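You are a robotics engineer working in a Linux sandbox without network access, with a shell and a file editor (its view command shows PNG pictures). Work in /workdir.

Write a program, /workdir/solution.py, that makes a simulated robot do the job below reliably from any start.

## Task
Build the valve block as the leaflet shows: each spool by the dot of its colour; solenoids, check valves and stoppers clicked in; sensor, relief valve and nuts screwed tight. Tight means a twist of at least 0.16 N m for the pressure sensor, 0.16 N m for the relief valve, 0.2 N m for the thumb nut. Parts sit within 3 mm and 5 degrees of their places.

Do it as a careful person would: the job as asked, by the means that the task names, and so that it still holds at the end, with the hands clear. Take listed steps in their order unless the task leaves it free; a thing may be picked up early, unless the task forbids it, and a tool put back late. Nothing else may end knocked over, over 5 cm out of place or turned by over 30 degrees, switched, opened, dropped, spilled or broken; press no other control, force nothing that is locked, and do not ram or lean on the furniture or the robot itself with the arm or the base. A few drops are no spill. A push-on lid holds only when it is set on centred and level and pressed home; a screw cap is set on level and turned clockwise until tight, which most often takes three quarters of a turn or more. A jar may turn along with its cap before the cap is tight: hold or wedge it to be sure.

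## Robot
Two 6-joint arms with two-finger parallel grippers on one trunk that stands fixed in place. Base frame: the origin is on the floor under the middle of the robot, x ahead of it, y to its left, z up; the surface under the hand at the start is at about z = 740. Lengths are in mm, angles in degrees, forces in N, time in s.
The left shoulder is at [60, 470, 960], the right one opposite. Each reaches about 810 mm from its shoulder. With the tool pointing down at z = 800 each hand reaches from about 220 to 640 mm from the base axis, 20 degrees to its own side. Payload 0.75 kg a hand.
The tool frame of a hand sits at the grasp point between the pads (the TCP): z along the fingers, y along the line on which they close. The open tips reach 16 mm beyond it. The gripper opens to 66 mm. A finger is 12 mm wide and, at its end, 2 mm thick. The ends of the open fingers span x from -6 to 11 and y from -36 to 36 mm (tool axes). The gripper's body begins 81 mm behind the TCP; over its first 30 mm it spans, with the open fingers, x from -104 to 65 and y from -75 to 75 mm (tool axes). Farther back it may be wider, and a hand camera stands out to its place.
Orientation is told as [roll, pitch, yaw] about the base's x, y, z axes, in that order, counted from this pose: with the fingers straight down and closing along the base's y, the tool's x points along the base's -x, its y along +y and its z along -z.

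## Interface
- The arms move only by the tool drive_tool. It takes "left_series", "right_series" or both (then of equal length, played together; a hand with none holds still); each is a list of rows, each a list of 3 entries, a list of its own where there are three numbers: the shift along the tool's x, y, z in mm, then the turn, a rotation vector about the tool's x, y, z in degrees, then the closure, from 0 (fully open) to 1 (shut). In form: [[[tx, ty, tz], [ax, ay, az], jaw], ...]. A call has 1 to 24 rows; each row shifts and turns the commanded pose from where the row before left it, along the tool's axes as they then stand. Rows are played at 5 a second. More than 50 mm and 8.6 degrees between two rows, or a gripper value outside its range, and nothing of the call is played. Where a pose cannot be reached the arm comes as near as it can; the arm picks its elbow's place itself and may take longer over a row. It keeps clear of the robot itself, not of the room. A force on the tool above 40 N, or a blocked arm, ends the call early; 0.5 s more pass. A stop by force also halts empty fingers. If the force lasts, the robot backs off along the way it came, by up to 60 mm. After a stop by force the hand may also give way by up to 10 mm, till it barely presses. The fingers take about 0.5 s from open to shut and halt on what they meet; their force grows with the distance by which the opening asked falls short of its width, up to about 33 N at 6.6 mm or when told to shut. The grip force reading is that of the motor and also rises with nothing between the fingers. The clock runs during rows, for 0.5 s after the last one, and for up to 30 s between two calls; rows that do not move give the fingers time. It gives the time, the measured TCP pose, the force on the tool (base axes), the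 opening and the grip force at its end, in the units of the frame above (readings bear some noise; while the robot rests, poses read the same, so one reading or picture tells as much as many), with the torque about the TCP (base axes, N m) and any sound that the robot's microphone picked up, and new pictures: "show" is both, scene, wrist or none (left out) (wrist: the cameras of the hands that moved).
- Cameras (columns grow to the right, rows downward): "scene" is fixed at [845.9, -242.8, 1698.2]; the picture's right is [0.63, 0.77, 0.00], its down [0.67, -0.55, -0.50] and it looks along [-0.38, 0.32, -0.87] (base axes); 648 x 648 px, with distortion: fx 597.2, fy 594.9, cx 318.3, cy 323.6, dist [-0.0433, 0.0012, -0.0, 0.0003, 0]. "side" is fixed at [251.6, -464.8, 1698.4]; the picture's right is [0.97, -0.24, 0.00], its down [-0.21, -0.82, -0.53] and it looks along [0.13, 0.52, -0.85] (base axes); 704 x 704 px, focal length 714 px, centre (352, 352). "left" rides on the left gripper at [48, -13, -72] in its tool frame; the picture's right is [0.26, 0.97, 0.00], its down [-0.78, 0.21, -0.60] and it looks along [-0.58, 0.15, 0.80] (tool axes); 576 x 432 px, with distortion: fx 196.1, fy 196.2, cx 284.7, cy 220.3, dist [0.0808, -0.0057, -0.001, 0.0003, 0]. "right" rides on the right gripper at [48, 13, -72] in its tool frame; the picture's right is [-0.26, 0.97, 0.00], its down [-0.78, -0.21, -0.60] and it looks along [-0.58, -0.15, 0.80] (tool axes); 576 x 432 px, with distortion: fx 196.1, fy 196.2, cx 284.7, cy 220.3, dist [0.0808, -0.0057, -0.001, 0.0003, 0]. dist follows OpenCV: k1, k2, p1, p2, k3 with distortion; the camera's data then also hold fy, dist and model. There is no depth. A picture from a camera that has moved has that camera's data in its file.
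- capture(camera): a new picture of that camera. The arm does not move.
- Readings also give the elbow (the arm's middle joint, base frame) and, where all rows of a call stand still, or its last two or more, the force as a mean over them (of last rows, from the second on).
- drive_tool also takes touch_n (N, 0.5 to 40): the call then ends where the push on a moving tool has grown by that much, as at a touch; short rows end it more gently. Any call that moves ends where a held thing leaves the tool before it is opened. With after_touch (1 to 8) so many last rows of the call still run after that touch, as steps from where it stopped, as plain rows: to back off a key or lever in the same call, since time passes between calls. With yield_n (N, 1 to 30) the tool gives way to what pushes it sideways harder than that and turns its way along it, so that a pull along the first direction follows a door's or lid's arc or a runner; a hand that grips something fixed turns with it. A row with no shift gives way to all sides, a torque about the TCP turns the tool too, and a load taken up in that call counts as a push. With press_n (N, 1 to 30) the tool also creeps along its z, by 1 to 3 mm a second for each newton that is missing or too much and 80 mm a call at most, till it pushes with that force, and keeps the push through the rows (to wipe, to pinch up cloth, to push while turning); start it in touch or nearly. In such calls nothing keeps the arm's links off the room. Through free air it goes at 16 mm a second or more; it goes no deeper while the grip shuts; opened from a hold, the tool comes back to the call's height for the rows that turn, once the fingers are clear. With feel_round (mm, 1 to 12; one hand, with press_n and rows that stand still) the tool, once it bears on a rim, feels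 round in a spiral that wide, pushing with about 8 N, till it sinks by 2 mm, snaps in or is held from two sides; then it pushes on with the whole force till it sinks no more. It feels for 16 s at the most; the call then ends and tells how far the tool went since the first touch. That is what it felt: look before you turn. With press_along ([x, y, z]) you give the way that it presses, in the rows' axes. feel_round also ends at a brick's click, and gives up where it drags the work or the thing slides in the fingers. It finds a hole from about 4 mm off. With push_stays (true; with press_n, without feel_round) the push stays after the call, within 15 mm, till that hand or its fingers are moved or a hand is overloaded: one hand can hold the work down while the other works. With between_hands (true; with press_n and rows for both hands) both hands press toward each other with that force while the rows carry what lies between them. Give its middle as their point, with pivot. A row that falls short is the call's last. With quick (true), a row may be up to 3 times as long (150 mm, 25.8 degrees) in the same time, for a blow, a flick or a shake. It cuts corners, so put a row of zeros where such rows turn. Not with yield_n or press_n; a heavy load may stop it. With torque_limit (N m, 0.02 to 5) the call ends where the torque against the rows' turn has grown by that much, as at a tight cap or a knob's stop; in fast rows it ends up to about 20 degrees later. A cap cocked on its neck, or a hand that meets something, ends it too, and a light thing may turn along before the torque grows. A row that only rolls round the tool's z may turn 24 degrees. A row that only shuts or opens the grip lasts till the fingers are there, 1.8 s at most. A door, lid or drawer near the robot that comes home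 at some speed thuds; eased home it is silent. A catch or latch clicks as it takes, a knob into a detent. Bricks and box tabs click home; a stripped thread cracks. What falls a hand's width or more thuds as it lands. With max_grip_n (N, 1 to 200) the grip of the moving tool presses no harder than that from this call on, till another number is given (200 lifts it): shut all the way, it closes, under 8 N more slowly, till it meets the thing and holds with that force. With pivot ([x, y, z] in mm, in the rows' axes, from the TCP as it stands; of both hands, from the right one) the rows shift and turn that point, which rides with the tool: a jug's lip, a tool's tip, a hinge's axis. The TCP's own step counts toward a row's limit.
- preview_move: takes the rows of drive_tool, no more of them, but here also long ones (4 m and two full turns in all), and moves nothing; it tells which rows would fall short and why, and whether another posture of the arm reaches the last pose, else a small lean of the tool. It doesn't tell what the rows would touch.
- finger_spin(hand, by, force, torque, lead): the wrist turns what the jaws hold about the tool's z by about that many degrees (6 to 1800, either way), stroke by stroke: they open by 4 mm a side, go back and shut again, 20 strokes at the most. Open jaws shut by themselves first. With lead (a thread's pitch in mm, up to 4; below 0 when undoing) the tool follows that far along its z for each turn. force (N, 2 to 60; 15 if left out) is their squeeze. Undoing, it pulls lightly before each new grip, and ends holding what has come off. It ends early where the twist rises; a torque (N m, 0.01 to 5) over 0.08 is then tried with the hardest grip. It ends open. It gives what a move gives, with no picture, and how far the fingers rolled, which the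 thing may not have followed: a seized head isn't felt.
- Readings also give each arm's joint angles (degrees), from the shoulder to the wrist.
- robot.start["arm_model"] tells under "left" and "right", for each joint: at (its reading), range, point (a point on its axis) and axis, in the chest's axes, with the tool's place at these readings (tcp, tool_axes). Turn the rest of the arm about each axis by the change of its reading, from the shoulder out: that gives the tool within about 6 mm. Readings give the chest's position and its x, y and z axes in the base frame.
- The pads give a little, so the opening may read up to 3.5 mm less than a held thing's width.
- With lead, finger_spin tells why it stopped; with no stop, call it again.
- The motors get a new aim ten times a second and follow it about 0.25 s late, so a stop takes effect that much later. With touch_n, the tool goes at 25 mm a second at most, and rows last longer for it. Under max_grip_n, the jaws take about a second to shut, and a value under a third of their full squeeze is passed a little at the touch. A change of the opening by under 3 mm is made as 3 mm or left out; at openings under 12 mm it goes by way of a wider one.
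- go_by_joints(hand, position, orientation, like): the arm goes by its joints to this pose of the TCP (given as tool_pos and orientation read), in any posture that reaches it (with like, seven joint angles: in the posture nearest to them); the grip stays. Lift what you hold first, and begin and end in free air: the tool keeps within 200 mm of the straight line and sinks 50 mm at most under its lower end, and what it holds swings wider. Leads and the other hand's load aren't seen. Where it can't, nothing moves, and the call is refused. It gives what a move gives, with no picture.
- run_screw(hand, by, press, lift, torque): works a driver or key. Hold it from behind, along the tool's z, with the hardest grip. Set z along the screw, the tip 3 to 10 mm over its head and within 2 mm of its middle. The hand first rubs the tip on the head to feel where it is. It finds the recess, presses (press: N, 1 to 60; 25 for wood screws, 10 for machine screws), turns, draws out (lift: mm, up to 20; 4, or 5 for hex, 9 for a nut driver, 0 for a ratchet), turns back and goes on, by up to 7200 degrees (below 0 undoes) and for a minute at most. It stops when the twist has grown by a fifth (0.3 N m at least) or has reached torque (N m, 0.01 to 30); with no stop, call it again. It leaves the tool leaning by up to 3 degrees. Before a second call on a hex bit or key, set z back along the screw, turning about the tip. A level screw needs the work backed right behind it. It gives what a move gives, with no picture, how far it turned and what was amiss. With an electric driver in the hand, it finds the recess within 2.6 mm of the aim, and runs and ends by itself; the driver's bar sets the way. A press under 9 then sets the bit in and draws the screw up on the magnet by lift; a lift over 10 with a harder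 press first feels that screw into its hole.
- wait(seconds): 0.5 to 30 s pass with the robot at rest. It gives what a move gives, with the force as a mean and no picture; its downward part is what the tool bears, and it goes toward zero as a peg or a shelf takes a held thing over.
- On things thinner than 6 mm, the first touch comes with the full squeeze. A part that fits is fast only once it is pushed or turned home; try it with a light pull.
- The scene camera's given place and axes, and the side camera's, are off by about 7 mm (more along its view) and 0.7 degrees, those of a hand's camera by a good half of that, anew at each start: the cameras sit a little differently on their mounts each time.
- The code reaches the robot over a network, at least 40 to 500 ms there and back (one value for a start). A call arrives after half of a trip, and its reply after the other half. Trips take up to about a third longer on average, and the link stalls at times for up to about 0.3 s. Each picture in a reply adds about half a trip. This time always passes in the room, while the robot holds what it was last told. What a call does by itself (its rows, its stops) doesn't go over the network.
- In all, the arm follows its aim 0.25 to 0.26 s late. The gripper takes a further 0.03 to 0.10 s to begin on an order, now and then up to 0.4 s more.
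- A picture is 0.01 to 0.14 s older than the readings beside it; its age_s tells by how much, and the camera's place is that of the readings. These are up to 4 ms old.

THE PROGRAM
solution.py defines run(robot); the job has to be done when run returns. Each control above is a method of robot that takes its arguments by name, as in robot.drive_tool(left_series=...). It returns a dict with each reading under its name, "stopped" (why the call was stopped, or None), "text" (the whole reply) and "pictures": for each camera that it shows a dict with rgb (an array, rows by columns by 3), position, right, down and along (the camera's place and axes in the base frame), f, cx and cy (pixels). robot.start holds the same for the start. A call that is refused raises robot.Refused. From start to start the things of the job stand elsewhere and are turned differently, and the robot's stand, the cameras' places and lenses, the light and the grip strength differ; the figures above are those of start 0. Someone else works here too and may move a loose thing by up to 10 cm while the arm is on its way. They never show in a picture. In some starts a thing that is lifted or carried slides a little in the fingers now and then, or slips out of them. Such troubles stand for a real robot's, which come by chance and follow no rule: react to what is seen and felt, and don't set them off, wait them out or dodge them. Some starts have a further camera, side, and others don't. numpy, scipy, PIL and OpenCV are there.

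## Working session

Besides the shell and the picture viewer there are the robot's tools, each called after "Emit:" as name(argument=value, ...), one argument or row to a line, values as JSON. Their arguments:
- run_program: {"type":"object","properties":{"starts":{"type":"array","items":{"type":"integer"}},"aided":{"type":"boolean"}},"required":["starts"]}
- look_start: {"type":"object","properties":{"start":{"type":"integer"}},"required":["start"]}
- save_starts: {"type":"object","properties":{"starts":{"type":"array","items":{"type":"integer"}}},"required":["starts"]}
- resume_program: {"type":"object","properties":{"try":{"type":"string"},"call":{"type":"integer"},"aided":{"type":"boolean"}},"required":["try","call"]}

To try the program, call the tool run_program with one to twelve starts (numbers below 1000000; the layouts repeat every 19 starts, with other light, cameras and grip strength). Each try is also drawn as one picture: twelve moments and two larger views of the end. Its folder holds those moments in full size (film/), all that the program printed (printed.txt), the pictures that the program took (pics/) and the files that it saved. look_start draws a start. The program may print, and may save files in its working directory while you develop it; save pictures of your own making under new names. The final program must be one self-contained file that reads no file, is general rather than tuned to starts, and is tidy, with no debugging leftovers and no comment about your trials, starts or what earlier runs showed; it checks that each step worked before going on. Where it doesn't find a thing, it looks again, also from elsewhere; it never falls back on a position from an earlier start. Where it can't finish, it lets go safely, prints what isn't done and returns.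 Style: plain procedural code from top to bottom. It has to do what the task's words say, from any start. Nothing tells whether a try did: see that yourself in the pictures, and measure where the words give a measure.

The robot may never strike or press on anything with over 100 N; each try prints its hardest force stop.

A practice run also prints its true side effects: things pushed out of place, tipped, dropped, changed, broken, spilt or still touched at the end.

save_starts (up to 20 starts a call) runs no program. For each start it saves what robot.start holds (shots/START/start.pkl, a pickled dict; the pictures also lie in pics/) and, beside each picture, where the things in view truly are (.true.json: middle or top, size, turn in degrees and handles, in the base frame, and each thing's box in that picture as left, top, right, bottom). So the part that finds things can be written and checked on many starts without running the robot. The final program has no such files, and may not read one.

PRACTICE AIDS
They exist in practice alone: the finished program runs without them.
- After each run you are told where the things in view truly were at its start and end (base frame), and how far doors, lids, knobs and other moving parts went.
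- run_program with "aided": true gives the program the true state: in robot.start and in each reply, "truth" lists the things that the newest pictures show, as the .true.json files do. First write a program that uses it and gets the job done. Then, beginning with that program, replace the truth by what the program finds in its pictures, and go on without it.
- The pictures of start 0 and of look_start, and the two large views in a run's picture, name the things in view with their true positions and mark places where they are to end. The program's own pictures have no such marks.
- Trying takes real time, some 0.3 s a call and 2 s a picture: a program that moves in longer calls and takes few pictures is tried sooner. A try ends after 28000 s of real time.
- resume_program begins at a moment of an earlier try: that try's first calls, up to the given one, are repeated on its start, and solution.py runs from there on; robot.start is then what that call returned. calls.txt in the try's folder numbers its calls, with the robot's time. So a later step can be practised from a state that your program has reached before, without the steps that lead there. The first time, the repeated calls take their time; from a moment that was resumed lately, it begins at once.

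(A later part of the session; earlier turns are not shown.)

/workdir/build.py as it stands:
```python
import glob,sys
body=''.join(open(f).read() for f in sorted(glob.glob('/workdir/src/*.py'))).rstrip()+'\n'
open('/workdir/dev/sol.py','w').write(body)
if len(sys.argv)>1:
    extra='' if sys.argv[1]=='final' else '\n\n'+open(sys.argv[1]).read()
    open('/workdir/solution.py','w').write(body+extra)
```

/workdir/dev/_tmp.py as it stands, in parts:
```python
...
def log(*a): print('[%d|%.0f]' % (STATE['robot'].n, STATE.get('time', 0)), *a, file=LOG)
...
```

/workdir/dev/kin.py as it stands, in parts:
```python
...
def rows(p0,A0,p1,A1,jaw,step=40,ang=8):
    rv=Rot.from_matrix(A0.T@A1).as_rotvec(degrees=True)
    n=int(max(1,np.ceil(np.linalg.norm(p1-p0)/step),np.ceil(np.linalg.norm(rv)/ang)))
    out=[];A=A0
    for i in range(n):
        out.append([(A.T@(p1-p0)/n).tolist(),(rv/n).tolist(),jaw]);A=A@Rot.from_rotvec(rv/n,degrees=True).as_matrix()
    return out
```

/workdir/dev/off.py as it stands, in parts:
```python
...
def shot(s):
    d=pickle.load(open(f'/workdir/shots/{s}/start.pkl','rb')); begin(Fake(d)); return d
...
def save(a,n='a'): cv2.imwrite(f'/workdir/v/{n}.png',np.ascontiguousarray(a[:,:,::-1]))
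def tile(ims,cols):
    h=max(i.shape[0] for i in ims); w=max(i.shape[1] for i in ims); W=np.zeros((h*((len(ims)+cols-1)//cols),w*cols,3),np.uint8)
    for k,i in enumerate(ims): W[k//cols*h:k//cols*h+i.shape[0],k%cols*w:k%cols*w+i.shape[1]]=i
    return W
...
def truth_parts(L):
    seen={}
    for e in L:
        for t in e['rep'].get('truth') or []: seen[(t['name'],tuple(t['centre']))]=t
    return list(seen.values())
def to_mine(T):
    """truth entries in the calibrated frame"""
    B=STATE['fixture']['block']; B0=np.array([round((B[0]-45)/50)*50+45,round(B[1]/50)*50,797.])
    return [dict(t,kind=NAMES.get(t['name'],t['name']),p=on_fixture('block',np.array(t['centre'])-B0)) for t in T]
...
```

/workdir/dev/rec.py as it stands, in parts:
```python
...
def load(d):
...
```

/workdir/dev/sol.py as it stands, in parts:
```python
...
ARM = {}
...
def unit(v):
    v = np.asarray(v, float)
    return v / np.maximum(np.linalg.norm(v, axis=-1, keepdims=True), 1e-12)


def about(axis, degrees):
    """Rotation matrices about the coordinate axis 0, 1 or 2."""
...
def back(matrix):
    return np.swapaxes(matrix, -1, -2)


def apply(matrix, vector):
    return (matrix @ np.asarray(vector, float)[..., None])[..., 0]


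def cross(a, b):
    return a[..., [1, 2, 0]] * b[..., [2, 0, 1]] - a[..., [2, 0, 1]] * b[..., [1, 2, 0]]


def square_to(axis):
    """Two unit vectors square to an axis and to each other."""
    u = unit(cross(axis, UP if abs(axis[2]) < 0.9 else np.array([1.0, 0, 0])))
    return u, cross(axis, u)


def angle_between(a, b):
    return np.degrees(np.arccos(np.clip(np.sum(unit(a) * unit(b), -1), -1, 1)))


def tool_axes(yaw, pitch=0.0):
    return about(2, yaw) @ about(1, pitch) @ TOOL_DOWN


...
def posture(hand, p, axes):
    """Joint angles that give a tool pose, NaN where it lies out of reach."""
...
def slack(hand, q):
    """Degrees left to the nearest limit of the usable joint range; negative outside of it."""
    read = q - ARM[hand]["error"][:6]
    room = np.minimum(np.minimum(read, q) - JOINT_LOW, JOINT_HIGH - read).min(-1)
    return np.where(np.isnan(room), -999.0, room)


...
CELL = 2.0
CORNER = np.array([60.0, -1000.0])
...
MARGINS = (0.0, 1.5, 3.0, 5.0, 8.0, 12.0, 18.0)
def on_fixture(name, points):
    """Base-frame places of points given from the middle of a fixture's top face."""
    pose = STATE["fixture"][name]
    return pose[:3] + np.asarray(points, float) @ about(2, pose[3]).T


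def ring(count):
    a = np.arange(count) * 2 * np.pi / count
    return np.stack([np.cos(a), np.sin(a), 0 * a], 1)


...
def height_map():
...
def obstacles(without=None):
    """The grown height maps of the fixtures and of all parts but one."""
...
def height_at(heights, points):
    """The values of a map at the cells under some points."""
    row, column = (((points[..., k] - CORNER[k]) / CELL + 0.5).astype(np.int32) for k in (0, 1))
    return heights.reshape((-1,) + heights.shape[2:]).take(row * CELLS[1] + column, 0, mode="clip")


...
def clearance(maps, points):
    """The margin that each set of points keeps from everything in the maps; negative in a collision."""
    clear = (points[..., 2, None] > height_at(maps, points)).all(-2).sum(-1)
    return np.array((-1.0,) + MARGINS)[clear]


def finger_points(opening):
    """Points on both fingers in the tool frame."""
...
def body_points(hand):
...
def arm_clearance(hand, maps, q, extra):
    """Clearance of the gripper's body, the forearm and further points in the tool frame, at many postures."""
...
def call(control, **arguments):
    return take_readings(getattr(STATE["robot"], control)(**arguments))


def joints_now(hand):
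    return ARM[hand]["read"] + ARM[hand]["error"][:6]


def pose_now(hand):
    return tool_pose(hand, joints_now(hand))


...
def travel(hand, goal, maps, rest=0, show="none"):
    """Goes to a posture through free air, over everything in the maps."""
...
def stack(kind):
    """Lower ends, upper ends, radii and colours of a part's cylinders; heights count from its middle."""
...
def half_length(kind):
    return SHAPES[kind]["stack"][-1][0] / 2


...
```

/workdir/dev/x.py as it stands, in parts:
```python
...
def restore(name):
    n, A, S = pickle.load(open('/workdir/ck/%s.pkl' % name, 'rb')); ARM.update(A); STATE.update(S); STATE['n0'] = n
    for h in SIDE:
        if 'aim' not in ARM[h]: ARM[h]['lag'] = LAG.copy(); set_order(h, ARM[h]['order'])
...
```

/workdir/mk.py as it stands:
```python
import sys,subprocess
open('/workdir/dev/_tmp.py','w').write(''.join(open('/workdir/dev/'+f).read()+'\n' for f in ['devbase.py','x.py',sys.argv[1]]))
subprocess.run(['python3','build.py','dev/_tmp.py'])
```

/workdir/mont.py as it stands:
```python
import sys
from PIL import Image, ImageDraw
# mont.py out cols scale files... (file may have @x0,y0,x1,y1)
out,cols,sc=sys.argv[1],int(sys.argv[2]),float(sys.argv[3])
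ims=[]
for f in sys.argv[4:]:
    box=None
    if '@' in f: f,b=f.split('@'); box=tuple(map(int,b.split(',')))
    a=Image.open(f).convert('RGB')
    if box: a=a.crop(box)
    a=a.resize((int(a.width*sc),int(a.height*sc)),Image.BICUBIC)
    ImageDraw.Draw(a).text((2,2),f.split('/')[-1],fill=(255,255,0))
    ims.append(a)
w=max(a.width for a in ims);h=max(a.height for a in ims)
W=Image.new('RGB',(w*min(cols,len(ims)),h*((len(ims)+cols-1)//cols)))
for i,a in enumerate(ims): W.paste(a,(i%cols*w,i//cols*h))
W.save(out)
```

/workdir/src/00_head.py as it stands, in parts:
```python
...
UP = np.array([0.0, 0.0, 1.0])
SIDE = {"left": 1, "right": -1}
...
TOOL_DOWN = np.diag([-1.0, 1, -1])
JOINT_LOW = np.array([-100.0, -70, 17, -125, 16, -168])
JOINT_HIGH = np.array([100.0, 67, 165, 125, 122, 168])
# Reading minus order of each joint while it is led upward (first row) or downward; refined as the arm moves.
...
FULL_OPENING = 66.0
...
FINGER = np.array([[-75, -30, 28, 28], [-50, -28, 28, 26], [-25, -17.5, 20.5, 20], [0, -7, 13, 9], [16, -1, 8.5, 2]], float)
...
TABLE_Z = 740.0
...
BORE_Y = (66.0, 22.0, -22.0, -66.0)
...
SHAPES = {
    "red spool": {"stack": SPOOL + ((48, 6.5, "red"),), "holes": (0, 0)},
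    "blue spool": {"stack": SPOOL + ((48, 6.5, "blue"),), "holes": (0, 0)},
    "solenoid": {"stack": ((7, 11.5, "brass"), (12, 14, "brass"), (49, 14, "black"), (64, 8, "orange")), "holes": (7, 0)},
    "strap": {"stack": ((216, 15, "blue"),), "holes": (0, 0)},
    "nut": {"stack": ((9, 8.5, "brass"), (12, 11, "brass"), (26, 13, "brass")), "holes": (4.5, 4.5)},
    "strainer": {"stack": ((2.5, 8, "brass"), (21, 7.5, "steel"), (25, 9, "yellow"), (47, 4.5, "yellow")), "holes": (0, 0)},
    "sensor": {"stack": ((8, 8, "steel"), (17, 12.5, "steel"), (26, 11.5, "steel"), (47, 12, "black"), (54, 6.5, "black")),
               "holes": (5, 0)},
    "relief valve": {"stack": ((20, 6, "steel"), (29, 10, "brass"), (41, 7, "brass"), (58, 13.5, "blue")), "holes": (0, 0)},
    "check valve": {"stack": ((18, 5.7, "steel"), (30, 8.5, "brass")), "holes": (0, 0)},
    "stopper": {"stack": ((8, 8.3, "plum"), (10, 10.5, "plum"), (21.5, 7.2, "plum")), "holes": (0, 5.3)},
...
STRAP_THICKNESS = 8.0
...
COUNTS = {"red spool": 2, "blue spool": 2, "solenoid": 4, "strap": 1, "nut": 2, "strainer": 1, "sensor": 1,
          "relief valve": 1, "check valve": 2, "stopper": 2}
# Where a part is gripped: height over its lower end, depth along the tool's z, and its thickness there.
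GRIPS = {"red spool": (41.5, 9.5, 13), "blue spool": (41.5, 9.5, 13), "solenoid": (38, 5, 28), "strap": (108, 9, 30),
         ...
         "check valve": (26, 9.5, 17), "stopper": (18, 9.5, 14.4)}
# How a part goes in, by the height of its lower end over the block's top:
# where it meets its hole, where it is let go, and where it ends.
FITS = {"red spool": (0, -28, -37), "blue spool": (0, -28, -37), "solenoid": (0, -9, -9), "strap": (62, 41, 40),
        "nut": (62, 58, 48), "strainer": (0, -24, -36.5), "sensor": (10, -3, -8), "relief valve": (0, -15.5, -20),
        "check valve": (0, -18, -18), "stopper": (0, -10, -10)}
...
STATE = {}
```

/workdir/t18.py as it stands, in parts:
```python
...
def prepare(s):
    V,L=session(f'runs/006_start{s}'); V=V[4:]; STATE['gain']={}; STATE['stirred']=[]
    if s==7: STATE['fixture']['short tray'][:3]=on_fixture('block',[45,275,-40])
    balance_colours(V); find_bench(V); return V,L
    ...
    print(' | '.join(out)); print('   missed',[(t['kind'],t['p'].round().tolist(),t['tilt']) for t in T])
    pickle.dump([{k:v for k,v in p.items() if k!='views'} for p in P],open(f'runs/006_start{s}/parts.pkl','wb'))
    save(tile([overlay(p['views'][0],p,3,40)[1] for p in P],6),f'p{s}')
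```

View /workdir/v/a.png

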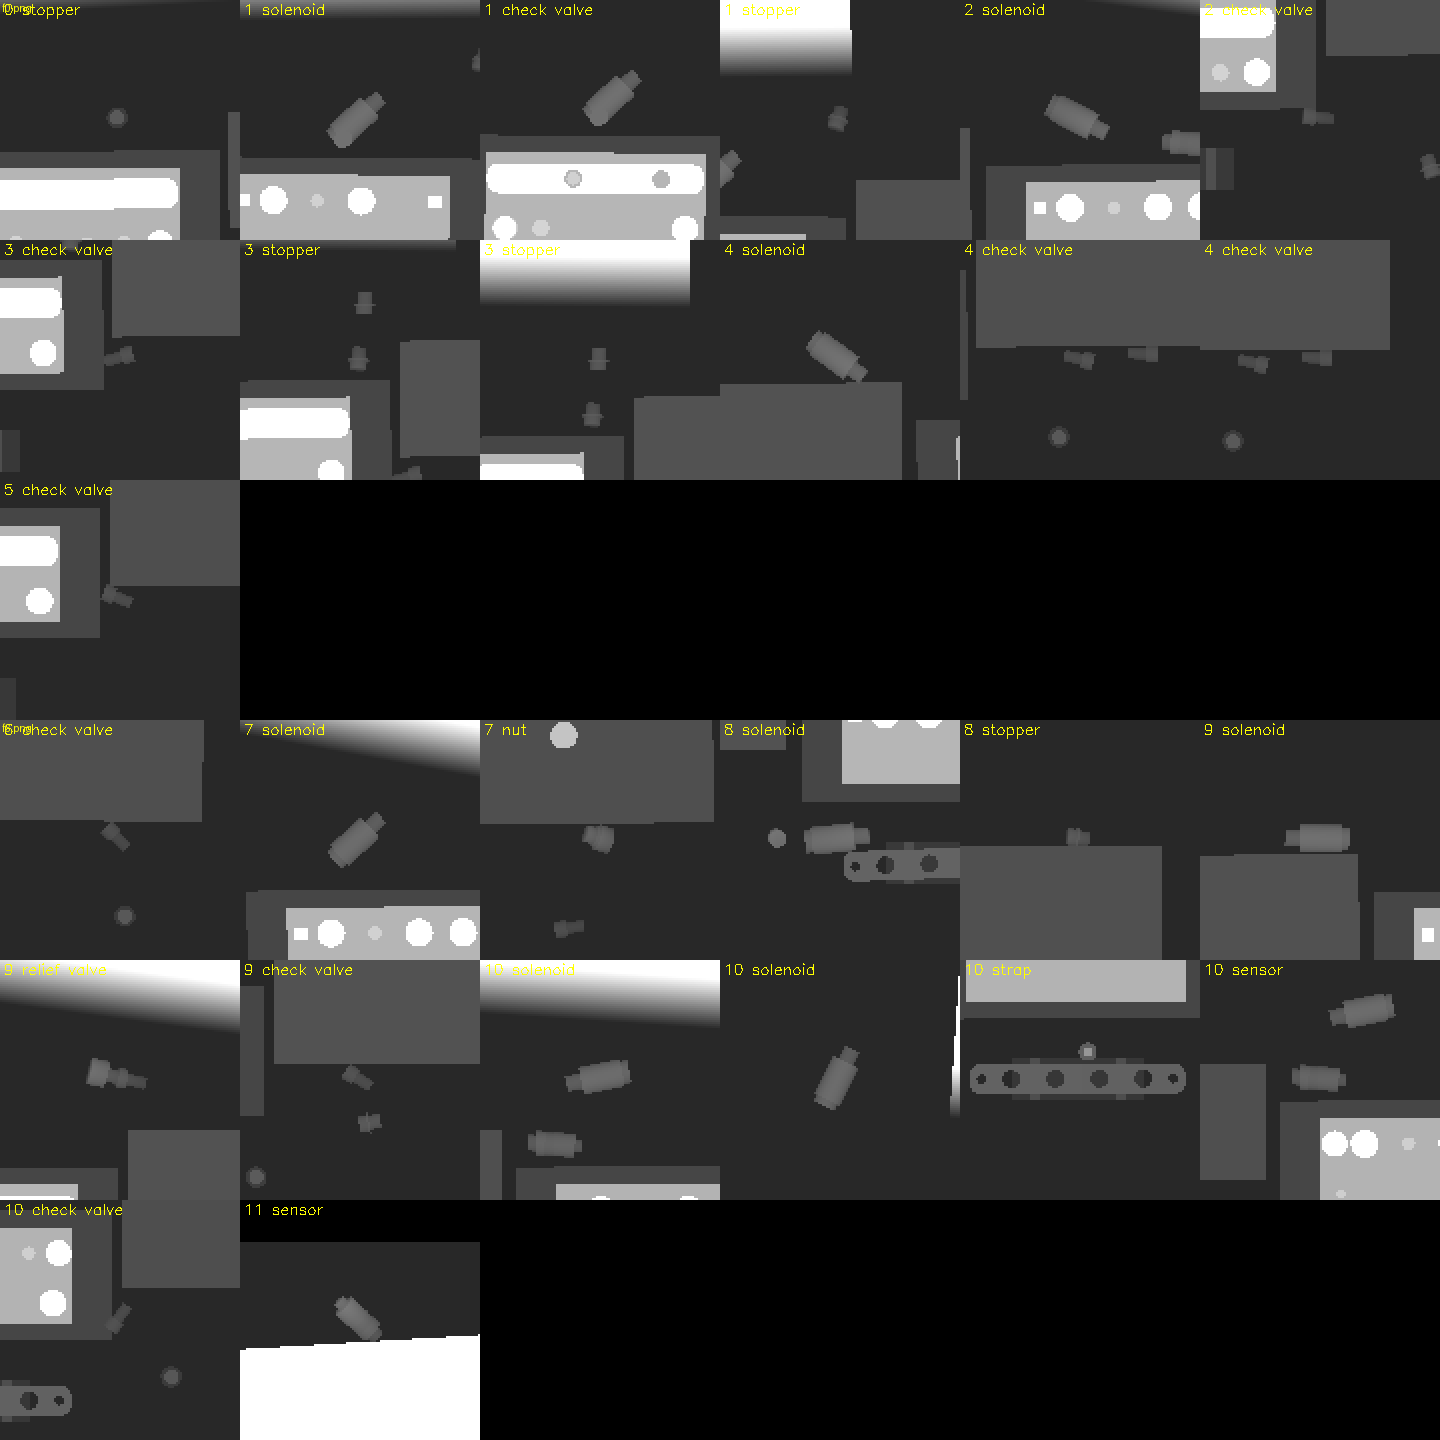

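```bash
cd /workdir && cat > t26.py <<'E'
from dev.off import *
d=shot(0); m=d['arm_model']['left']
for k in m: print(k,m[k])
for P in ([708,148,754],[654,-91,757],[616,-7,754],[702,-274,757],[644,32,757],[741,422,754]):
    P=np.array(P,float); h='left' if P[1]>0 else 'right'; dd=P-STATE['shoulder'][h]; yaw=np.degrees(np.arctan2(dd[1],dd[0])); print(P,np.hypot(*dd[:2]).round())
    for t in (25,30,35,40,45,50,55):
        A=tool_axes(yaw,-t); p=P-A@[3.5,0,8]; q=posture(h,p,A)
        if not np.isnan(q).any(): print('   ',t,q.round(),posture(h,p+UP*45,A).round())
E
python3 t26.py
```

```text
at [27.96, 4.83, 0.0, 86.35, 0.03, 90.09, 27.76]
range [[-175.0, 175.0], [-104.0, 70.0], [0.0, 0.0], [2.0, 178.0], [-175.0, 175.0], [-105.0, 126.0], [-175.0, 175.0]]
point [[60.0, 470.0, -48.0], [60.0, 470.0, 0.0], [60.0, 470.0, 0.0], [134.7, 430.3, 293.9], [311.4, 336.6, 289.8], [399.7, 289.7, 287.7], [397.6, 290.8, 183.0]]
axis [[0.0, 0.0, -1.0], [0.4688, 0.8833, 0.0], [0.0, 0.0, 0.0], [0.4688, 0.8833, 0.0], [-0.8831, 0.4687, 0.0207], [0.4688, 0.8833, -0.0004], [0.0199, -0.0101, 0.9998]]
slides [False, False, False, False, False, False, False]
tcp [395.8, 291.7, 88.0]
tool_axes [[-0.9998, 0.0025, 0.0191], [0.0027, 0.9999, 0.01], [-0.0191, 0.0101, -0.9998]]
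[708. 148. 754.] 724.0
    40 [26. 72. 34. -0. 34.  0.] [26. 67. 35. -0. 38.  0.]
    45 [26. 68. 44.  0. 23. -0.] [26. 63. 45.  0. 27. -0.]
    50 [26. 66. 50.  0. 13. -0.] [26. 61. 52.  0. 17. -0.]
    55 [26. 66. 55.  0.  4. -0.] [26. 60. 58.  0.  7. -0.]
[654. -91. 757.] 705.0
    30 [33. 76. 20. -0. 53.  0.] [33. 72. 20. -0. 58.  0.]
    35 [33. 68. 38.  0. 38. -0.] [33. 64. 39.  0. 42. -0.]
    40 [33. 65. 48. -0. 27.  0.] [33. 60. 49. -0. 31.  0.]
    45 [33. 63. 55. -0. 18.  0.] [33. 57. 56. -0. 21.  0.]
    50 [33. 62. 60. -0.  8.  0.] [33. 56. 62. -0. 12.  0.]
    55 [ 33.  61.  64. 180.   0. 180.] [33. 55. 66.  0.  3.  0.]
[616.  -7. 754.] 724.0
    40 [40. 72. 34.  0. 34.  0.] [40. 67. 35.  0. 38. -0.]
    45 [40. 68. 44.  0. 23. -0.] [40. 63. 45.  0. 27. -0.]
    50 [40. 66. 50. -0. 13.  0.] [40. 61. 52. -0. 17.  0.]
    55 [40. 66. 55.  0.  4.  0.] [40. 60. 58.  0.  7.  0.]
[ 702. -274.  757.] 671.0
    25 [17. 66. 40.  0. 49. -0.] [17. 62. 40.  0. 54. -0.]
    30 [17. 61. 50.  0. 38. -0.] [17. 57. 50.  0. 43. -0.]
    35 [17. 59. 58.  0. 28. -0.] [17. 54. 59.  0. 33. -0.]
    40 [17. 57. 64. -0. 19. -0.] [17. 52. 65. -0. 23.  0.]
    45 [17. 56. 69.  0. 10. -0.] [17. 50. 70.  0. 14. -0.]
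    50 [17. 55. 74.  0.  1.  0.] [17. 50. 75.  0.  5.  0.]
    55 [  17.   55.   77. -180.    7.  180.] [  17.   50.   79. -180.    3.  180.]
[644.  32. 757.] 730.0
    40 [37. 75. 27.  0. 38. -0.] [37. 70. 28.  0. 42. -0.]
    45 [37. 70. 39.  0. 26. -0.] [37. 65. 41.  0. 29.  0.]
    50 [37. 68. 47. -0. 15.  0.] [37. 62. 49. -0. 19.  0.]
    55 [37. 67. 52. -0.  6. -0.] [37. 61. 55. -0.  9.  0.]
[741. 422. 754.] 683.0
    25 [ 4. 71. 29. -0. 54.  0.] [ 4. 67. 29. -0. 59.  0.]
    30 [ 4. 65. 43. -0. 41.  0.] [ 4. 61. 43. -0. 46.  0.]
    35 [ 4. 62. 52.  0. 31. -0.] [ 4. 57. 53.  0. 35. -0.]
    40 [ 4. 60. 59. -0. 21.  0.] [ 4. 55. 60. -0. 25.  0.]
    45 [ 4. 58. 65. -0. 12.  0.] [ 4. 53. 66. -0. 16.  0.]
    50 [ 4. 58. 69. -0.  3.  0.] [ 4. 52. 71. -0.  7.  0.]
    55 [   4.   58.   73. -180.    5.  180.] [   4.   52.   75. -180.    1.  180.]
```

```bash
cd /workdir && python3 - <<'E'
s=open('src/00_head.py').read()
a=s.index('# Where a part is gripped'); b=s.index('# How a part goes in')
s=s[:a]+'''# Where a part is gripped: its depth along the tool's z, then the heights over its lower end, the usual one first.
GRIPS = {"red spool": (9.5, 41.5, 21, 6), "blue spool": (9.5, 41.5, 21, 6), "solenoid": (5, 38, 20, 58), "strap": (9, 108, 64, 152),
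         "nut": (7, 20, 15), "strainer": (9, 40, 14), "sensor": (6, 39, 18), "relief valve": (6, 50, 25, 10),
         "check valve": (9.5, 26, 20, 8), "stopper": (9.5, 18, 10, 5)}
'''+s[b:]
s=s.replace('JOINT_LOW = np.array([-100.0, -70, 17, -125, 16, -168])','JOINT_LOW = np.array([-100.0, -70, 16, -125, 8, -168])').replace('JOINT_HIGH = np.array([100.0, 67, 165, 125, 122, 168])','JOINT_HIGH = np.array([100.0, 69.3, 165, 125, 122, 168])')
open('src/00_head.py','w').write(s)
E
cat > src/50_plan.py <<'E'


# ---------------------------------------------------------------- planning the grasps

CRAMPED = np.array([np.inf, 8.0, 4.5, 2.2, 0.8, 0.0, 0.0, 0.0])
HOVER = 45.0
REGRASP_COST = 9.0


def thickness_between(kind, p, axis):
    """The width at which the fingers meet a part that lies in their middle plane."""
    if kind == "strap":
        return 2 * stack(kind)[2][0]
    face = np.array([(x, 0, z) for z in np.arange(15, -40, -2.0)
                     for x in np.linspace(*(np.interp(z, FINGER[:, 0], FINGER[:, k]) for k in (1, 2)), 9)]) - p
    low, high, radii, _ = stack(kind)
    along = (face @ axis)[:, None]
    room = (radii ** 2 - (face ** 2).sum(1, keepdims=True) + along ** 2) * (along > low) * (along < high)
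    return 2 * np.sqrt(max(room.max(), 0))


def grasps(kind):
    """The ways to hold a part, in the tool frame. The usual ones grip it where it can be fitted from."""
    key = ("grasps", kind)
    if key not in STATE:
        rows, (depth, *heights) = [], GRIPS[kind]
        for height in heights:
            for less, play in ((0, 9.0), (3 * (depth < 9), 6.5), (12 - depth, 6.5)):
                for axis in about(1, -np.arange(-180, 180, 7.5)) @ -UP:
                    p = np.array([3.5, 0, depth + less]) - (height - half_length(kind)) * axis
                    width, usual = thickness_between(kind, p, axis), (height == heights[0] or kind == "strap") and depth + less < 12
                    cost = 0.3 * less + (play < 9) + 2 * (height != heights[0]) + 3 * (depth + less >= 12)
                    rows.append((p, axis, [0, 1, 0], width, width + play, cost, usual))
        for side in (1, -1) if half_length(kind) < 30 else ():
            length = 2 * half_length(kind)
            rows += [([3.5, 0, depth], [0, side, 0], [1, 0, 0], length, length + 8, 3 + depth / 9, False) for depth in (7, 9.5)]
        STATE[key] = dict(zip(("p", "axis", "across", "width", "opening", "cost", "usual"), map(np.array, zip(*rows))))
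    return STATE[key]


def grasp(kind, index):
    return {"kind": kind, **{name: column[index] for name, column in grasps(kind).items()}}


def tool_for(held, p, axis, line):
    """The tool pose that puts a held part at a place and along an axis, with the grasp's cross line along a given line."""
    line = unit(line - axis * (line * axis).sum(-1, keepdims=True))
    axes = (np.stack([axis + 0 * line, line, cross(axis + 0 * line, line)], -1)
            @ np.stack([held["axis"], held["across"], cross(held["axis"], held["across"])], -2))
    return p - apply(axes, held["p"]), axes


def way_in(axes):
    """The steepest line along which the open fingers pass by what lies between them."""
    return unit(UP - axes[..., 1] * axes[..., 2:, 1])


def cross_lines(kind, axis, exact):
    """The lines square to a part's axis along which it may be gripped."""
    rolls = np.arange(0, 360, 7.5 if exact else 20)
    if abs(axis[2]) < 0.7:
        rolls = np.add.outer([0.0, 180.0], np.arange(-50, 51, 10) if exact else [-20, 0, 20]).ravel()
    rolls = np.radians([0, 180] if kind == "strap" else rolls)
    u, v = square_to(axis)
    return np.outer(np.cos(rolls), u) + np.outer(np.sin(rolls), v)


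def tool_cost(hand, p, axes, rise, opening, maps, floor):
    """How awkward tool poses are that are reached from above: infinite where they can't be had."""
    q = posture(hand, p, axes)
    good = np.nonzero(slack(hand, q) > 0)[0]
    room = np.full(len(q), -1.0)
    room[good] = np.minimum(slack(hand, q[good]), slack(hand, posture(hand, p[good] + way_in(axes[good]) * rise, axes[good])))
    cost = np.where(room > 0, np.maximum(14 - room, 0) / 5 + np.maximum(25 - q[:, 4], 0) / 8 + np.abs(q[:, 3]) / 70 + np.abs(q[:, 5]) / 250
                    + (angle_between(axes[:, :, 2], -UP) / 35) ** 2 + np.abs(axes[:, 2, 1]) * 6, np.inf)
    good = np.nonzero(room > 0)[0]
    if maps is not None and len(good):
        fingers = (finger_points(0) + opening[good, None, None, None] * np.array([[[0, 0.5, 0]], [[0, -0.5, 0]]])).reshape(len(good), -1, 3)
        fingers = (p[good, None] + fingers @ back(axes[good])).astype(np.float32)
        free = (fingers[..., 2] > height_at(maps[..., 0], fingers) - 0.8).all(1)
        cost[good[~free]], good, fingers = np.inf, good[free], fingers[free]
        if len(good):
            fingers[..., 2] = np.maximum(fingers[..., 2], floor + 9.5)
            body = arm_clearance(hand, maps, q[good], np.zeros((0, 3)))
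            margin = np.minimum(np.maximum(clearance(maps, fingers), 0), np.where(body < 8, body * 0.6, body))
            cost[good] += CRAMPED[np.searchsorted(MARGINS, margin, side="right")]
    return cost


def grasp_costs(kind, places, axis, wanted, maps=None, rise=HOVER, wider=0.0):
    """For a part at some places: the cost of each wanted grasp by each hand, and its cross line."""
    table, lines = grasps(kind), cross_lines(kind, axis, maps is not None)
    shift, axes = tool_for({name: table[name][:, None] for name in ("p", "axis", "across")}, np.zeros(3), axis, lines[None])
    kept = np.nonzero((axes[..., 2, 2] < -0.5) & (np.abs(axes[..., 2, 1]) < 0.6) & wanted[:, None])
    p, axes = (places[:, None] + shift[kept]).reshape(-1, 3), np.tile(axes[kept], (len(places), 1, 1))
    opening = np.tile(np.minimum(table["opening"][kept[0]] + wider, FULL_OPENING), len(places))
    costs = np.full((len(places), 2) + shift.shape[:2], np.inf, np.float32)
    floor = height_at(STATE["heights"], places[0] + ring(4) * 4).min()
    for k, hand in enumerate(SIDE):
        costs[:, k][:, kept[0], kept[1]] = tool_cost(hand, p, axes, rise, opening, maps, floor).reshape(len(places), -1)
    return costs.min(-1) + table["cost"] / 2, lines[costs.argmin(-1)]


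def skewed(part, degrees):
    """A lying part as it will be when the closing fingers have swung it round."""
    return {**part, "axis": about(2, degrees) @ part["axis"]}


def pick_costs(part, maps, any_grasp):
    """For each hand and grasp: the cost of taking a part up, the cross line, and the angle by which the fingers swing it round."""
    kind, table = part["kind"], grasps(part["kind"])
    skews = (0, 15, -15, 30, -30, 45, -45) if any_grasp and abs(part["axis"][2]) < 0.3 and kind != "strap" else (0,)
    middle = np.abs(((table["p"] - [3.5, 0, 9]) * table["axis"]).sum(1)) < 13
    costs, lines = (np.concatenate(column) for column in zip(*(
        grasp_costs(kind, part["p"][None], skewed(part, skew)["axis"], (table["usual"] | any_grasp) & (middle & (table["axis"][:, 1] == 0) | (skew == 0)),
                    maps, wider=0.85 * abs(skew)) for skew in skews)))
    costs = costs + np.array([abs(skew) / 9 + 2 * (skew != 0) for skew in skews])[:, None, None]
    best = costs.argmin(0)
    return costs.min(0) + part.get("failed", 0), np.take_along_axis(lines, best[None, ..., None], 0)[0], np.array(skews)[best]


def seat(kind, x, y):
    """A part as it is to sit in the block."""
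    half = STRAP_THICKNESS / 2 if kind == "strap" else half_length(kind)
    axis = about(2, STATE["fixture"]["block"][3])[:, 1] if kind == "strap" else UP
    return {"kind": kind, "p": on_fixture("block", [x, y, FITS[kind][2] + half]), "axis": axis}


def raised_to(seat, height):
    """The middle of a part that stands over its seat with its lower end at some height over the block's top."""
    return seat["p"] + UP * (height - FITS[seat["kind"]][2])


def seat_costs(seat, maps):
    kind, (meets, let_go, _) = seat["kind"], FITS[seat["kind"]]
    costs, lines = grasp_costs(kind, raised_to(seat, let_go)[None], seat["axis"], grasps(kind)["usual"], maps, meets - let_go + 28)
    return costs[0], lines[0]


def free_places(kind, maps, near):
    """Places on the mat with room for a part and the fingers, the nearest to a point first."""
    low, high = STATE["bench"]
    xs, ys = np.arange(low[0] + 55, STATE["fixture"]["block"][0] + 60, 14), np.arange(low[1] + 55, high[1] - 55, 14)
    grid = np.stack(np.meshgrid(xs, ys, [TABLE_Z]), -1).reshape(-1, 3)
    around = np.vstack([ring(8) * 12, ring(16) * (half_length(kind) + 10)]) + UP * 9.5
    grid = grid[clearance(maps, grid[:, None] + around) >= MARGINS[-1]]
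    places = np.zeros((0, 3))
    for place in grid[np.argsort(np.linalg.norm(grid[:, :2] - near[:2], axis=1))]:
        if len(places) < 40 and np.linalg.norm(places - place, axis=1).min(initial=99) > 50:
            places = np.vstack([places, place])
    return places


def stations(kind, maps, near, wanted):
    """Poses in which a part can be put down to be gripped anew, with a first guess at the costs of the grasps there."""
    places, poses, costs = free_places(kind, maps, near), [], [np.zeros((0, 2, len(wanted)))]
    for axis in [UP] * (kind != "check valve") + list(ring(12)) if len(places) else []:
        middles = places + UP * (half_length(kind) if axis[2] else stack(kind)[2].max())
        poses += [{"kind": kind, "p": p, "axis": axis} for p in middles]
        costs.append(grasp_costs(kind, middles, axis, wanted)[0] + 1.5)
    return poses, np.concatenate(costs)


def plan_move(part, seats, freedom, to_seat=True):
    """The next move of a part toward one of some seats. Freedom 1 allows ways over the table, 2 also any grasp."""
    kind, maps, usual = part["kind"], obstacles(part), grasps(part["kind"])["usual"]
    source, source_lines, skews = pick_costs(part, maps, freedom > 1)
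    ends, onward = list(seats), np.zeros(len(seats))
    costs, lines = (list(column) for column in zip(*(seat_costs(seat, maps) for seat in seats)))
    costs, wanted = np.array(costs), usual | (source.min(0) < source.min() + 4)
    if freedom and kind != "strap" and np.isfinite(source).any():
        poses, guessed = stations(kind, obstacles(), (part["p"] + seats[0]["p"]) / 2, wanted)
        ends, lines, costs = ends + poses, lines + [None] * len(poses), np.concatenate([costs, guessed])
        onward = np.append(onward, np.full(len(poses), np.inf))
    barred = np.where((np.arange(len(ends)) < len(seats))[:, None, None] & ((skews != 0) | (not to_seat)), np.inf, 0)
    for _ in range(40):
        rests = [onward]
        for _ in range(2):
            holding = (costs + rests[-1][:, None, None]).min(0)
            rests.append(np.minimum(onward, (costs + holding).min((1, 2)) + REGRASP_COST))
        chain, start = [], source + barred
        for rest in rests[::-1]:
            options = start + costs + rest[:, None, None]
            chain.append((options.min(),) + np.unravel_index(options.argmin(), options.shape))
            start = costs[chain[-1][1]]
            if chain[-1][1] < len(seats):
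                break
        vague = [end for _, end, _, _ in chain if lines[end] is None]
        if not vague or not np.isfinite(chain[0][0]):
            break
        for end in vague:
            costs[end], lines[end] = (a[0] for a in grasp_costs(kind, ends[end]["p"][None], ends[end]["axis"], wanted, maps))
    total, end, hand, index = chain[0]
    if not np.isfinite(total) or lines[end] is None:
        return {"cost": np.inf}
    return {"cost": total, "part": part, "hand": list(SIDE)[hand], "grasp": index, "skew": skews[hand, index], "end": ends[end],
            "to seat": end < len(seats), "line": source_lines[hand, index], "end line": lines[end][hand, index],
            "pick cost": source[hand, index]}


def best_move(parts, seats):
    """The best move of any of some parts; more freedom is taken only where the moves without it are awkward."""
    best = {"cost": np.inf}
    for freedom, enough in enumerate((REGRASP_COST + 6, REGRASP_COST + 16, np.inf)):
        best = min([best] + [plan_move(part, seats, freedom) for part in parts], key=lambda move: move["cost"])
        if best["cost"] < enough:
            break
    return best
E
cat > t25.py <<'E'
from dev.off import *
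from t18 import prepare
def order():
    return [('red spool',[(22,66),(22,-22)]),('blue spool',[(22,22),(22,-66)]),('solenoid',[(22,y) for y in BORE_Y]),('strap',[(22,0)]),('nut',[(22,96),(22,-96)]),('strainer',[(-28,90)]),('sensor',[(-28,90)]),('relief valve',[(-28,-90)]),('check valve',[(-28,54),(-28,-54)]),('stopper',[(-28,18),(-28,-18)])]
IM=[]
def diag(s,parts,seats):
    for p in parts:
        maps=obstacles(p); B=STATE['fixture']['block']
        print(' FAIL',s,p['kind'],(p['p']-B[:3]*[1,1,0]).round(),p['axis'].round(2),'src',pick_costs(p,maps,True)[0].min(),'seat',[seat_costs(a,maps)[0].min() for a in seats])
        im=np.clip((obstacles()[...,0]-740)*2.5+40,0,255).astype(np.uint8); i,j=((p['p'][:2]-CORNER)/CELL).astype(int); im=np.pad(im,60)[i:i+120,j:j+120][::-1,::-1]
        im=cv2.resize(np.dstack([im]*3),None,fx=2,fy=2,interpolation=0); cv2.putText(im,'%d %s'%(s,p['kind']),(3,14),0,.5,(255,255,0)); IM.append(im)
def show(m):
    g=grasp(m['part']['kind'],m['grasp']); beta=np.degrees(np.arctan2(g['axis'][0],-g['axis'][2]))
    return '%s %s%s%s%s %.0f/%.0f%s'%(g['kind'][:4],m['hand'][0],'E' if g['axis'][1] else '%.0f'%beta,'' if g['usual'] else '*','s%d'%m['skew'] if m['skew'] else '',m['pick cost'],m['cost'],'' if m['to seat'] else '>')
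def do(m):
    STATE['loose']=[p for p in STATE['loose'] if p is not m['part']]
    (STATE['fitted'] if m['to seat'] else STATE['loose']).append(m['end'])
for s in map(int,sys.argv[1:]):
    V,L=prepare(s); P=pickle.load(open(f'runs/006_start{s}/parts.pkl','rb')); STATE['fitted']=[]
    T=to_mine(truth_parts(L)); Q=[]
    for t in T:
        if t['kind'] not in COUNTS: continue
        c=[p for p in P if p['kind']==t['kind'] and np.linalg.norm(t['p']-p['p'])<20]
        if t['tilt']<3 and t['kind']!='strap': a=UP
        elif t['tilt']>177: a=-UP
        elif c: a=unit(c[0]['axis']*[1,1,abs(t['tilt']-90)>3 and t['kind']!='strap'])
        else: continue
        Q.append(dict(kind=t['kind'],p=c[0]['p']*[1,1,0]+UP*(t['centre'][2]+.3) if c else t['p'],axis=a))
    Q+=[p for p in P if p['kind'] in('sensor','relief valve') and not any(q['kind']==p['kind'] for q in Q) and p['p'][0]<800]
    STATE['loose']=Q
    st=[p for p in P if p['kind']=='strap'][0]; STATE['rest']=np.append(st['p']-UP*4,STATE['fixture']['block'][3]); STATE['heights']=height_map()
    out=[]; t0=time.time(); S={k:[seat(k,*a) for a in xy] for k,xy in order()}
    for p in list(Q):
        if p['p'][0]<STATE['fixture']['block'][0]+40: continue
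        STATE['fitted']=sum(S.values(),[]); later=pick_costs(p,obstacles(p),True)[0].min(); STATE['fitted']=[]
        if later>8 and later>pick_costs(p,obstacles(p),True)[0].min()+2:
            m=plan_move(p,S[p['kind']],2,False)
            if np.isfinite(m['cost']): out.append('EARLY '+show(m)); do(m)
    for kind,xy in order():
        seats=S[kind]
        for k in range(12):
            parts=[p for p in STATE['loose'] if p['kind']==kind]
            if not parts or not seats: break
            m=best_move(parts,seats)
            if not np.isfinite(m['cost']): diag(s,parts,seats); break
            if m['cost']>12: out.append(show(m))
            do(m); seats=[a for a in seats if a is not m['end']]
    print(s,STATE['fixture']['block'][:2].round(),'%.0fs'%(time.time()-t0),' | '.join(out))
if IM: save(tile(IM,6),'f'+sys.argv[1])
E
python3 build.py; rm v/f?.png; (python3 t25.py 0 1 2 3 4 5 > o1.txt 2>&1 & python3 t25.py 6 7 8 9 10 11 > o2.txt 2>&1; wait); cat o1.txt o2.txt | cut -c1-400; python3 mont.py v/a.png 1 1 v/f?.png
```

```text
0 [449. 101.] 14s EARLY stop l-15 2/12> | sole l120 3/20> | sole l-128 7/25> | nut r-142* 3/22> | sens r-105 1/16>
 FAIL 1 solenoid [104. -18. 754.] [ 0.68 -0.74 -0.  ] src inf seat [np.float64(1.242906928062439), np.float64(1.3650344610214233)]
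1 [502.  46.] 9s sole l-98 5/20> | sole l-90 6/21>
2 [442. -97.] 10s EARLY sole r-75 5/20> | sole r-112 2/20> | sens r60 14/19 | chec r-90*s-15 6/23>
 FAIL 3 stopper [  87. -117.  751.] [0. 0. 1.] src inf seat [np.float64(0.1418353170156479), np.float64(0.12451963126659393)]
 FAIL 3 stopper [ 143. -123.  751.] [0. 0. 1.] src inf seat [np.float64(0.1418353170156479), np.float64(0.12451963126659393)]
3 [501. 156.] 13s sole l-120s-15 9/28> | sens l112 4/20> | chec r-90 12/31>
 FAIL 4 check valve [ -18. -326.  748.] [-0.05 -1.    0.  ] src inf seat [np.float64(0.5319852232933044)]
4 [ 403. -146.] 13s sole r45 15/18 | sole r-105 4/19> | chec rE* 11/27>
5 [446. 199.] 18s sole l-98 0/14> | sole l-90 0/15> | sole l-98 1/18> | sens l30 13/15 | reli l-112 6/21> | chec r-112* 11/35> | stop r-30 3/13>
6 [448.  94.] 12s sole l60 6/16 | sole l-105* 8/25> | chec r-98* 4/23>
 FAIL 7 solenoid [116.  39. 754.] [ 0.67 -0.74  0.  ] src inf seat [np.float64(1.5954558849334717)]
7 [500. -46.] 8s stop r-142* 6/29>
8 [446. 100.] 12s sole l-90 5/20> | sole l-90* 2/21> | nut r23 3/12> | chec r90 0/16>
9 [494.  51.] 11s sole l60 10/15 | sole l120 5/21> | sole l-82* 14/37> | reli r-120*s-30 10/27> | chec r-98* 7/26>
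 FAIL 10 strap [-125.   -1.  758.] [-0.  1.  0.] src inf seat [np.float64(0.226035475730896)]
10 [ 451. -198.] 21s EARLY sens r-60 13/27> | sole r-98 0/14> | sole r105 5/20> | sole l-135* 5/26> | chec r-90*s-30 19/39>
11 [445.  96.] 10s sole l98 0/16> | chec r53 11/20
```

```bash
cd /workdir && ls src && cat > t27.py <<'E'
from dev.off import *
from t18 import prepare
import sol
for s,kind,rel,a in ((1,'solenoid',[104,-18,754],[.68,-.74,0]),(3,'stopper',[87,-117,751],UP),(3,'stopper',[143,-123,751],UP),(7,'solenoid',[116,39,754],[.67,-.74,0])):
    V,L=prepare(s); STATE['loose']=[]; STATE['fitted']=[]; B=STATE['fixture']['block']; maps=obstacles()
    p=np.array(rel)+B[:3]*[1,1,0]; a=unit(a); T=grasps(kind); print(s,kind,p,B,'leaf',STATE['leaflet'],[ARM[h]['error'][:3] for h in SIDE])
    res=[]
    for skew in ((0,15,-15,30,-30,45,-45) if a[2]==0 else (0,)):
        ax=about(2,skew)@a; lines=cross_lines(kind,ax,True)
        P,A=tool_for({n:T[n][:,None] for n in('p','axis','across')},p,ax,lines[None]); k=np.nonzero((A[...,2,2]<-.4)&(np.abs(A[...,2,1])<.6)); P,A=P[k],A[k]
        for h in SIDE:
            q=posture(h,P,A); ok=(slack(h,q)>0)&(slack(h,posture(h,P+UP*45,A))>0)
            for i in np.nonzero(ok)[0]:
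                W=P[i]+body_points(h)@A[i].T; pen=height_at(maps[...,0],W)-W[:,2]; j=pen.argmax()
                F=P[i]+finger_points(T['opening'][k[0][i]]+.85*abs(skew)).reshape(-1,3)@A[i].T; fp=(height_at(maps[...,0],F)-F[:,2]).max()
                res.append((max(pen[j],fp),h,skew,k[0][i],angle_between(A[i][:,2],-UP).round(),A[i][2,:2].round(2),'pen',pen[j].round(1),(pen>0).sum(),body_points(h)[j].round(),(W[j]-B[:3]).round(),'finger',fp.round(1),q[i].round()))
    res.sort(key=lambda r:r[0]); print(len(res))
    for r in res[:4]: print('  ',*r[1:])
E
python3 t27.py
```

```text
00_head.py
10_geometry.py
15_world.py
20_motion.py
30_fixtures.py
35_bench.py
40_parts.py
50_plan.py
1 solenoid [606.16  27.88 754.  ] [502.16  45.88 796.81  -0.5 ] leaf [710.65 106.62   0.52] [array([ 1.78, -0.07, -0.18]), array([-0.4 , -0.06,  0.03])]
1504
   left 45 249 30.0 [-0.36 -0.34] pen 3.8 2 [ 27.  77. -73.] [42. 81. -4.] finger 8.5 [39. 68. 37.  2. 45. 39.]
   left 30 249 37.0 [-0.33 -0.5 ] pen 9.4 3 [ 70.  14. -66.] [16. 47. -9.] finger 6.5 [33. 68. 40. 29. 44.  6.]
   left 30 279 30.0 [0.36 0.34] pen 9.6 4 [-120.  -27.  -88.] [-41.  70. -10.] finger 1.7 [  36.   68.   38.   14.   47. -164.]
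   left 45 105 37.0 [-0.33 -0.5 ] pen 9.4 3 [ 70.  14. -66.] [20. 21. -9.] finger 9.7 [35. 69. 39. 17. 38. 29.]
3 stopper [587.92  38.84 751.  ] [500.92 155.84 796.92   0.58] leaf [702.95 157.74  -0.45] [array([-0.12,  0.27, -0.63]), array([ 0.  , -0.4 ,  0.18])]
866
   right 0 113 52.0 [-0.79  0.  ] pen 3.9 3 [ 70. -14. -66.] [  25. -199.  -44.] finger -7.6 [44. 67. 50.  6. 11. -6.]
   right 0 113 52.0 [-0.79  0.  ] pen 3.9 4 [ 70. -14. -66.] [  36. -207.  -44.] finger -7.6 [ 41.  67.  49.  36.  15. -42.]
   right 0 17 52.0 [-0.79  0.  ] pen 5.4 3 [ 70. -14. -66.] [  26. -198.  -45.] finger -3.1 [44. 67. 49.  5. 11. -6.]
   right 0 17 52.0 [-0.79  0.  ] pen 5.4 4 [ 70. -14. -66.] [  37. -205.  -45.] finger -6.1 [ 41.  68.  47.  35.  15. -41.]
3 stopper [643.92  32.84 751.  ] [500.92 155.84 796.92   0.58] leaf [702.95 157.74  -0.45] [array([-0.12,  0.27, -0.63]), array([ 0.  , -0.4 ,  0.18])]
142
   left 0 114 45.0 [-0.71  0.  ] pen 30.5 9 [ 70. -40. -66.] [ 42. -79. -31.] finger -11.9 [ 35.  69.  41.  16.  27. -22.]
   left 0 114 45.0 [-0.71  0.  ] pen 30.5 12 [ 70. -40. -66.] [ 38. -93. -31.] finger -11.9 [37. 68. 42.  1. 25. -2.]
   left 0 18 45.0 [-0.71  0.  ] pen 32.3 11 [ 70. -40. -66.] [ 39. -94. -32.] finger -10.1 [37. 69. 41.  1. 25. -2.]
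   left 0 66 45.0 [-0.71  0.  ] pen 32.3 11 [ 70. -40. -66.] [ 39. -94. -32.] finger -10.1 [37. 69. 41.  1. 25. -2.]
7 solenoid [616.11  -7.2  754.  ] [500.11 -46.2  796.71   0.46] leaf [721.67  80.41 -10.42] [array([ 0.1 , -0.06, -0.08]), array([ 0.66,  0.33, -0.15])]
425
   left 0 282 45.0 [0.71 0.  ] pen 19.3 20 [-120.   -9.  -88.] [  9. 171. -59.] finger 20.9 [ 39.  66.  49.  18.  21. 156.]
   right -30 417 37.0 [-0.33 -0.5 ] pen 21.0 9 [ 27.  77. -73.] [ 34. -61. -21.] finger 7.9 [ 35.  70.  37.  16.  39. -82.]
   right -45 400 36.0 [0.47 0.34] pen 19.4 6 [-38. -77. -73.] [ 20. -61. -19.] finger 22.2 [ 34.  69.  37.  19.  42. 111.]
   right -45 415 42.0 [-0.57 -0.34] pen 19.1 7 [ 27.  77. -73.] [ 21. -53. -19.] finger 25.1 [ 33.  68.  42.  34.  37. -83.]
```

```bash
cd /workdir && cat > dev/e5.py <<'E'
def experiment():
    restore('s4'); h='left'; R=STATE['robot']; out=[]
    travel('right', posture('right', np.array([300., -560, 1020]), tool_axes(0)), obstacles())
    travel(h, posture(h, np.array([500., 620, 950]), tool_axes(10)), obstacles())
    for tilt, jaw in ((50, 1.), (65, 1.), (65, 0.)):
        for psi in (np.arange(-165, 166, 22) if jaw else [-121,-99,-77,-55,55,77,99,121]):
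            A = tool_axes(14, -tilt) @ about(2, psi)
            pts = np.vstack([body_points(h), finger_points(66 * (1 - jaw)).reshape(-1, 3)]); low = -(pts @ A.T)[:, 2].min()
            p = np.array([660., 620, 740 + low + 25])
            droop = 90 - tilt
            q = posture(h, p, A)
            if abs(q[3]) > 90: q = q * [1, 1, 1, 1, -1, 1] - [0, 0, 0, np.sign(q[3]) * 180, 0, np.sign(q[5]) * 180]
            ang = Rotation.from_matrix(A @ TOOL_DOWN).as_euler('xyz', degrees=True)
            try:
                call('go_by_joints', hand=h, position=p.tolist(), orientation=ang.tolist(), like=np.insert(q, 2, 0).tolist())
                d = (A.T @ -UP * 11).tolist()
                r = call('drive_tool', left_series=[[d, [0, 0, 0], jaw]] * 6 + [[[0, 0, 0], [0, 0, 0], jaw]] * 2, show='scene' if psi in (-11,-99) else 'none')
                P, X = pose_now(h); n = X.T @ -UP; model = (pts @ n).max()
                log(tilt, jaw, psi, 'n', n, 'support %.1f model %.1f' % (P[2] - 740, model), ARM[h]['force'], ARM[h]['torque'], r['stopped'], joints_now(h).round()); out.append((jaw, n, P[2] - 740))
                call('drive_tool', left_series=[[(A.T @ UP * 33).tolist(), [0, 0, 0], jaw]] * 3)
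            except R.Refused as e: log(tilt, psi, 'refused', e)
    pickle.dump(out, open('support.pkl', 'wb'))
E
python3 mk.py e5.py
```

```text
(no output)
```

Emit:
resume_program(
  try="013_start0",
  call=265,
)

```text
start 0: the program ran to its end; ended at 714 s after 122 calls; force stops 39, the hardest at 46 N; side effects: none; picture: runs/014_start0/film.png
truly, at the start (base frame, mm): red spool middle [460.0, 346.0, 768.0], turned -90.0 degrees; blue spool middle [609.0, 486.0, 764.0], turned -44.0 degrees; red spool middle [485.0, 253.0, 764.0], turned -166.0 degrees; blue spool middle [460.0, 404.0, 768.0], turned -90.0 degrees; oil strainer middle [553.0, 138.0, 763.0], turned -94.0 degrees; retaining strap middle [320.0, 100.0, 758.0], turned -90.0 degrees; shift solenoid middle [675.0, 340.0, 754.0], turned -20.0 degrees; shift solenoid middle [277.0, 328.0, 754.0], turned 5.0 degrees; shift solenoid middle [353.0, 258.0, 754.0], turned 97.0 degrees; shift solenoid middle [597.0, 97.0, 754.0], turned -82.0 degrees; check valve middle [363.0, -65.0, 748.0], turned -12.0 degrees; port stopper middle [542.0, 52.0, 751.0], turned -148.0 degrees; thumb nut middle [305.0, -83.0, 753.0], turned -144.0 degrees; check valve middle [357.0, -234.0, 748.0], turned -83.0 degrees; port stopper middle [344.0, -133.0, 751.0], turned -49.0 degrees; thumb nut middle [351.0, -300.0, 753.0], turned -10.0 degrees
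truly, at the end (base frame, mm): red spool middle [467.0, 78.0, 784.0], turned -111.0 degrees; blue spool middle [467.0, 34.0, 784.0], turned -94.0 degrees; blue spool middle [467.0, 122.0, 784.0], turned -112.0 degrees; oil strainer middle [417.0, 190.0, 784.0], turned -74.0 degrees; retaining strap middle [320.0, 100.0, 758.0], turned -90.0 degrees; shift solenoid middle [675.0, 340.0, 754.0], turned -20.0 degrees; shift solenoid middle [277.0, 328.0, 754.0], turned 5.0 degrees; shift solenoid middle [467.0, 166.0, 820.0], turned 95.0 degrees; shift solenoid middle [597.0, 97.0, 754.0], turned -82.0 degrees; check valve middle [417.0, 46.0, 797.0], turned -170.0 degrees; port stopper middle [425.0, 121.0, 807.0], turned -10.0 degrees; thumb nut middle [305.0, -83.0, 753.0], turned -144.0 degrees; check valve middle [357.0, -234.0, 748.0], turned -83.0 degrees; port stopper middle [417.0, 82.0, 798.0], turned -171.0 degrees; thumb nut middle [351.0, -300.0, 753.0], turned -10.0 degrees; pressure sensor middle [623.0, -261.0, 753.0], turned -139.0 degrees
```

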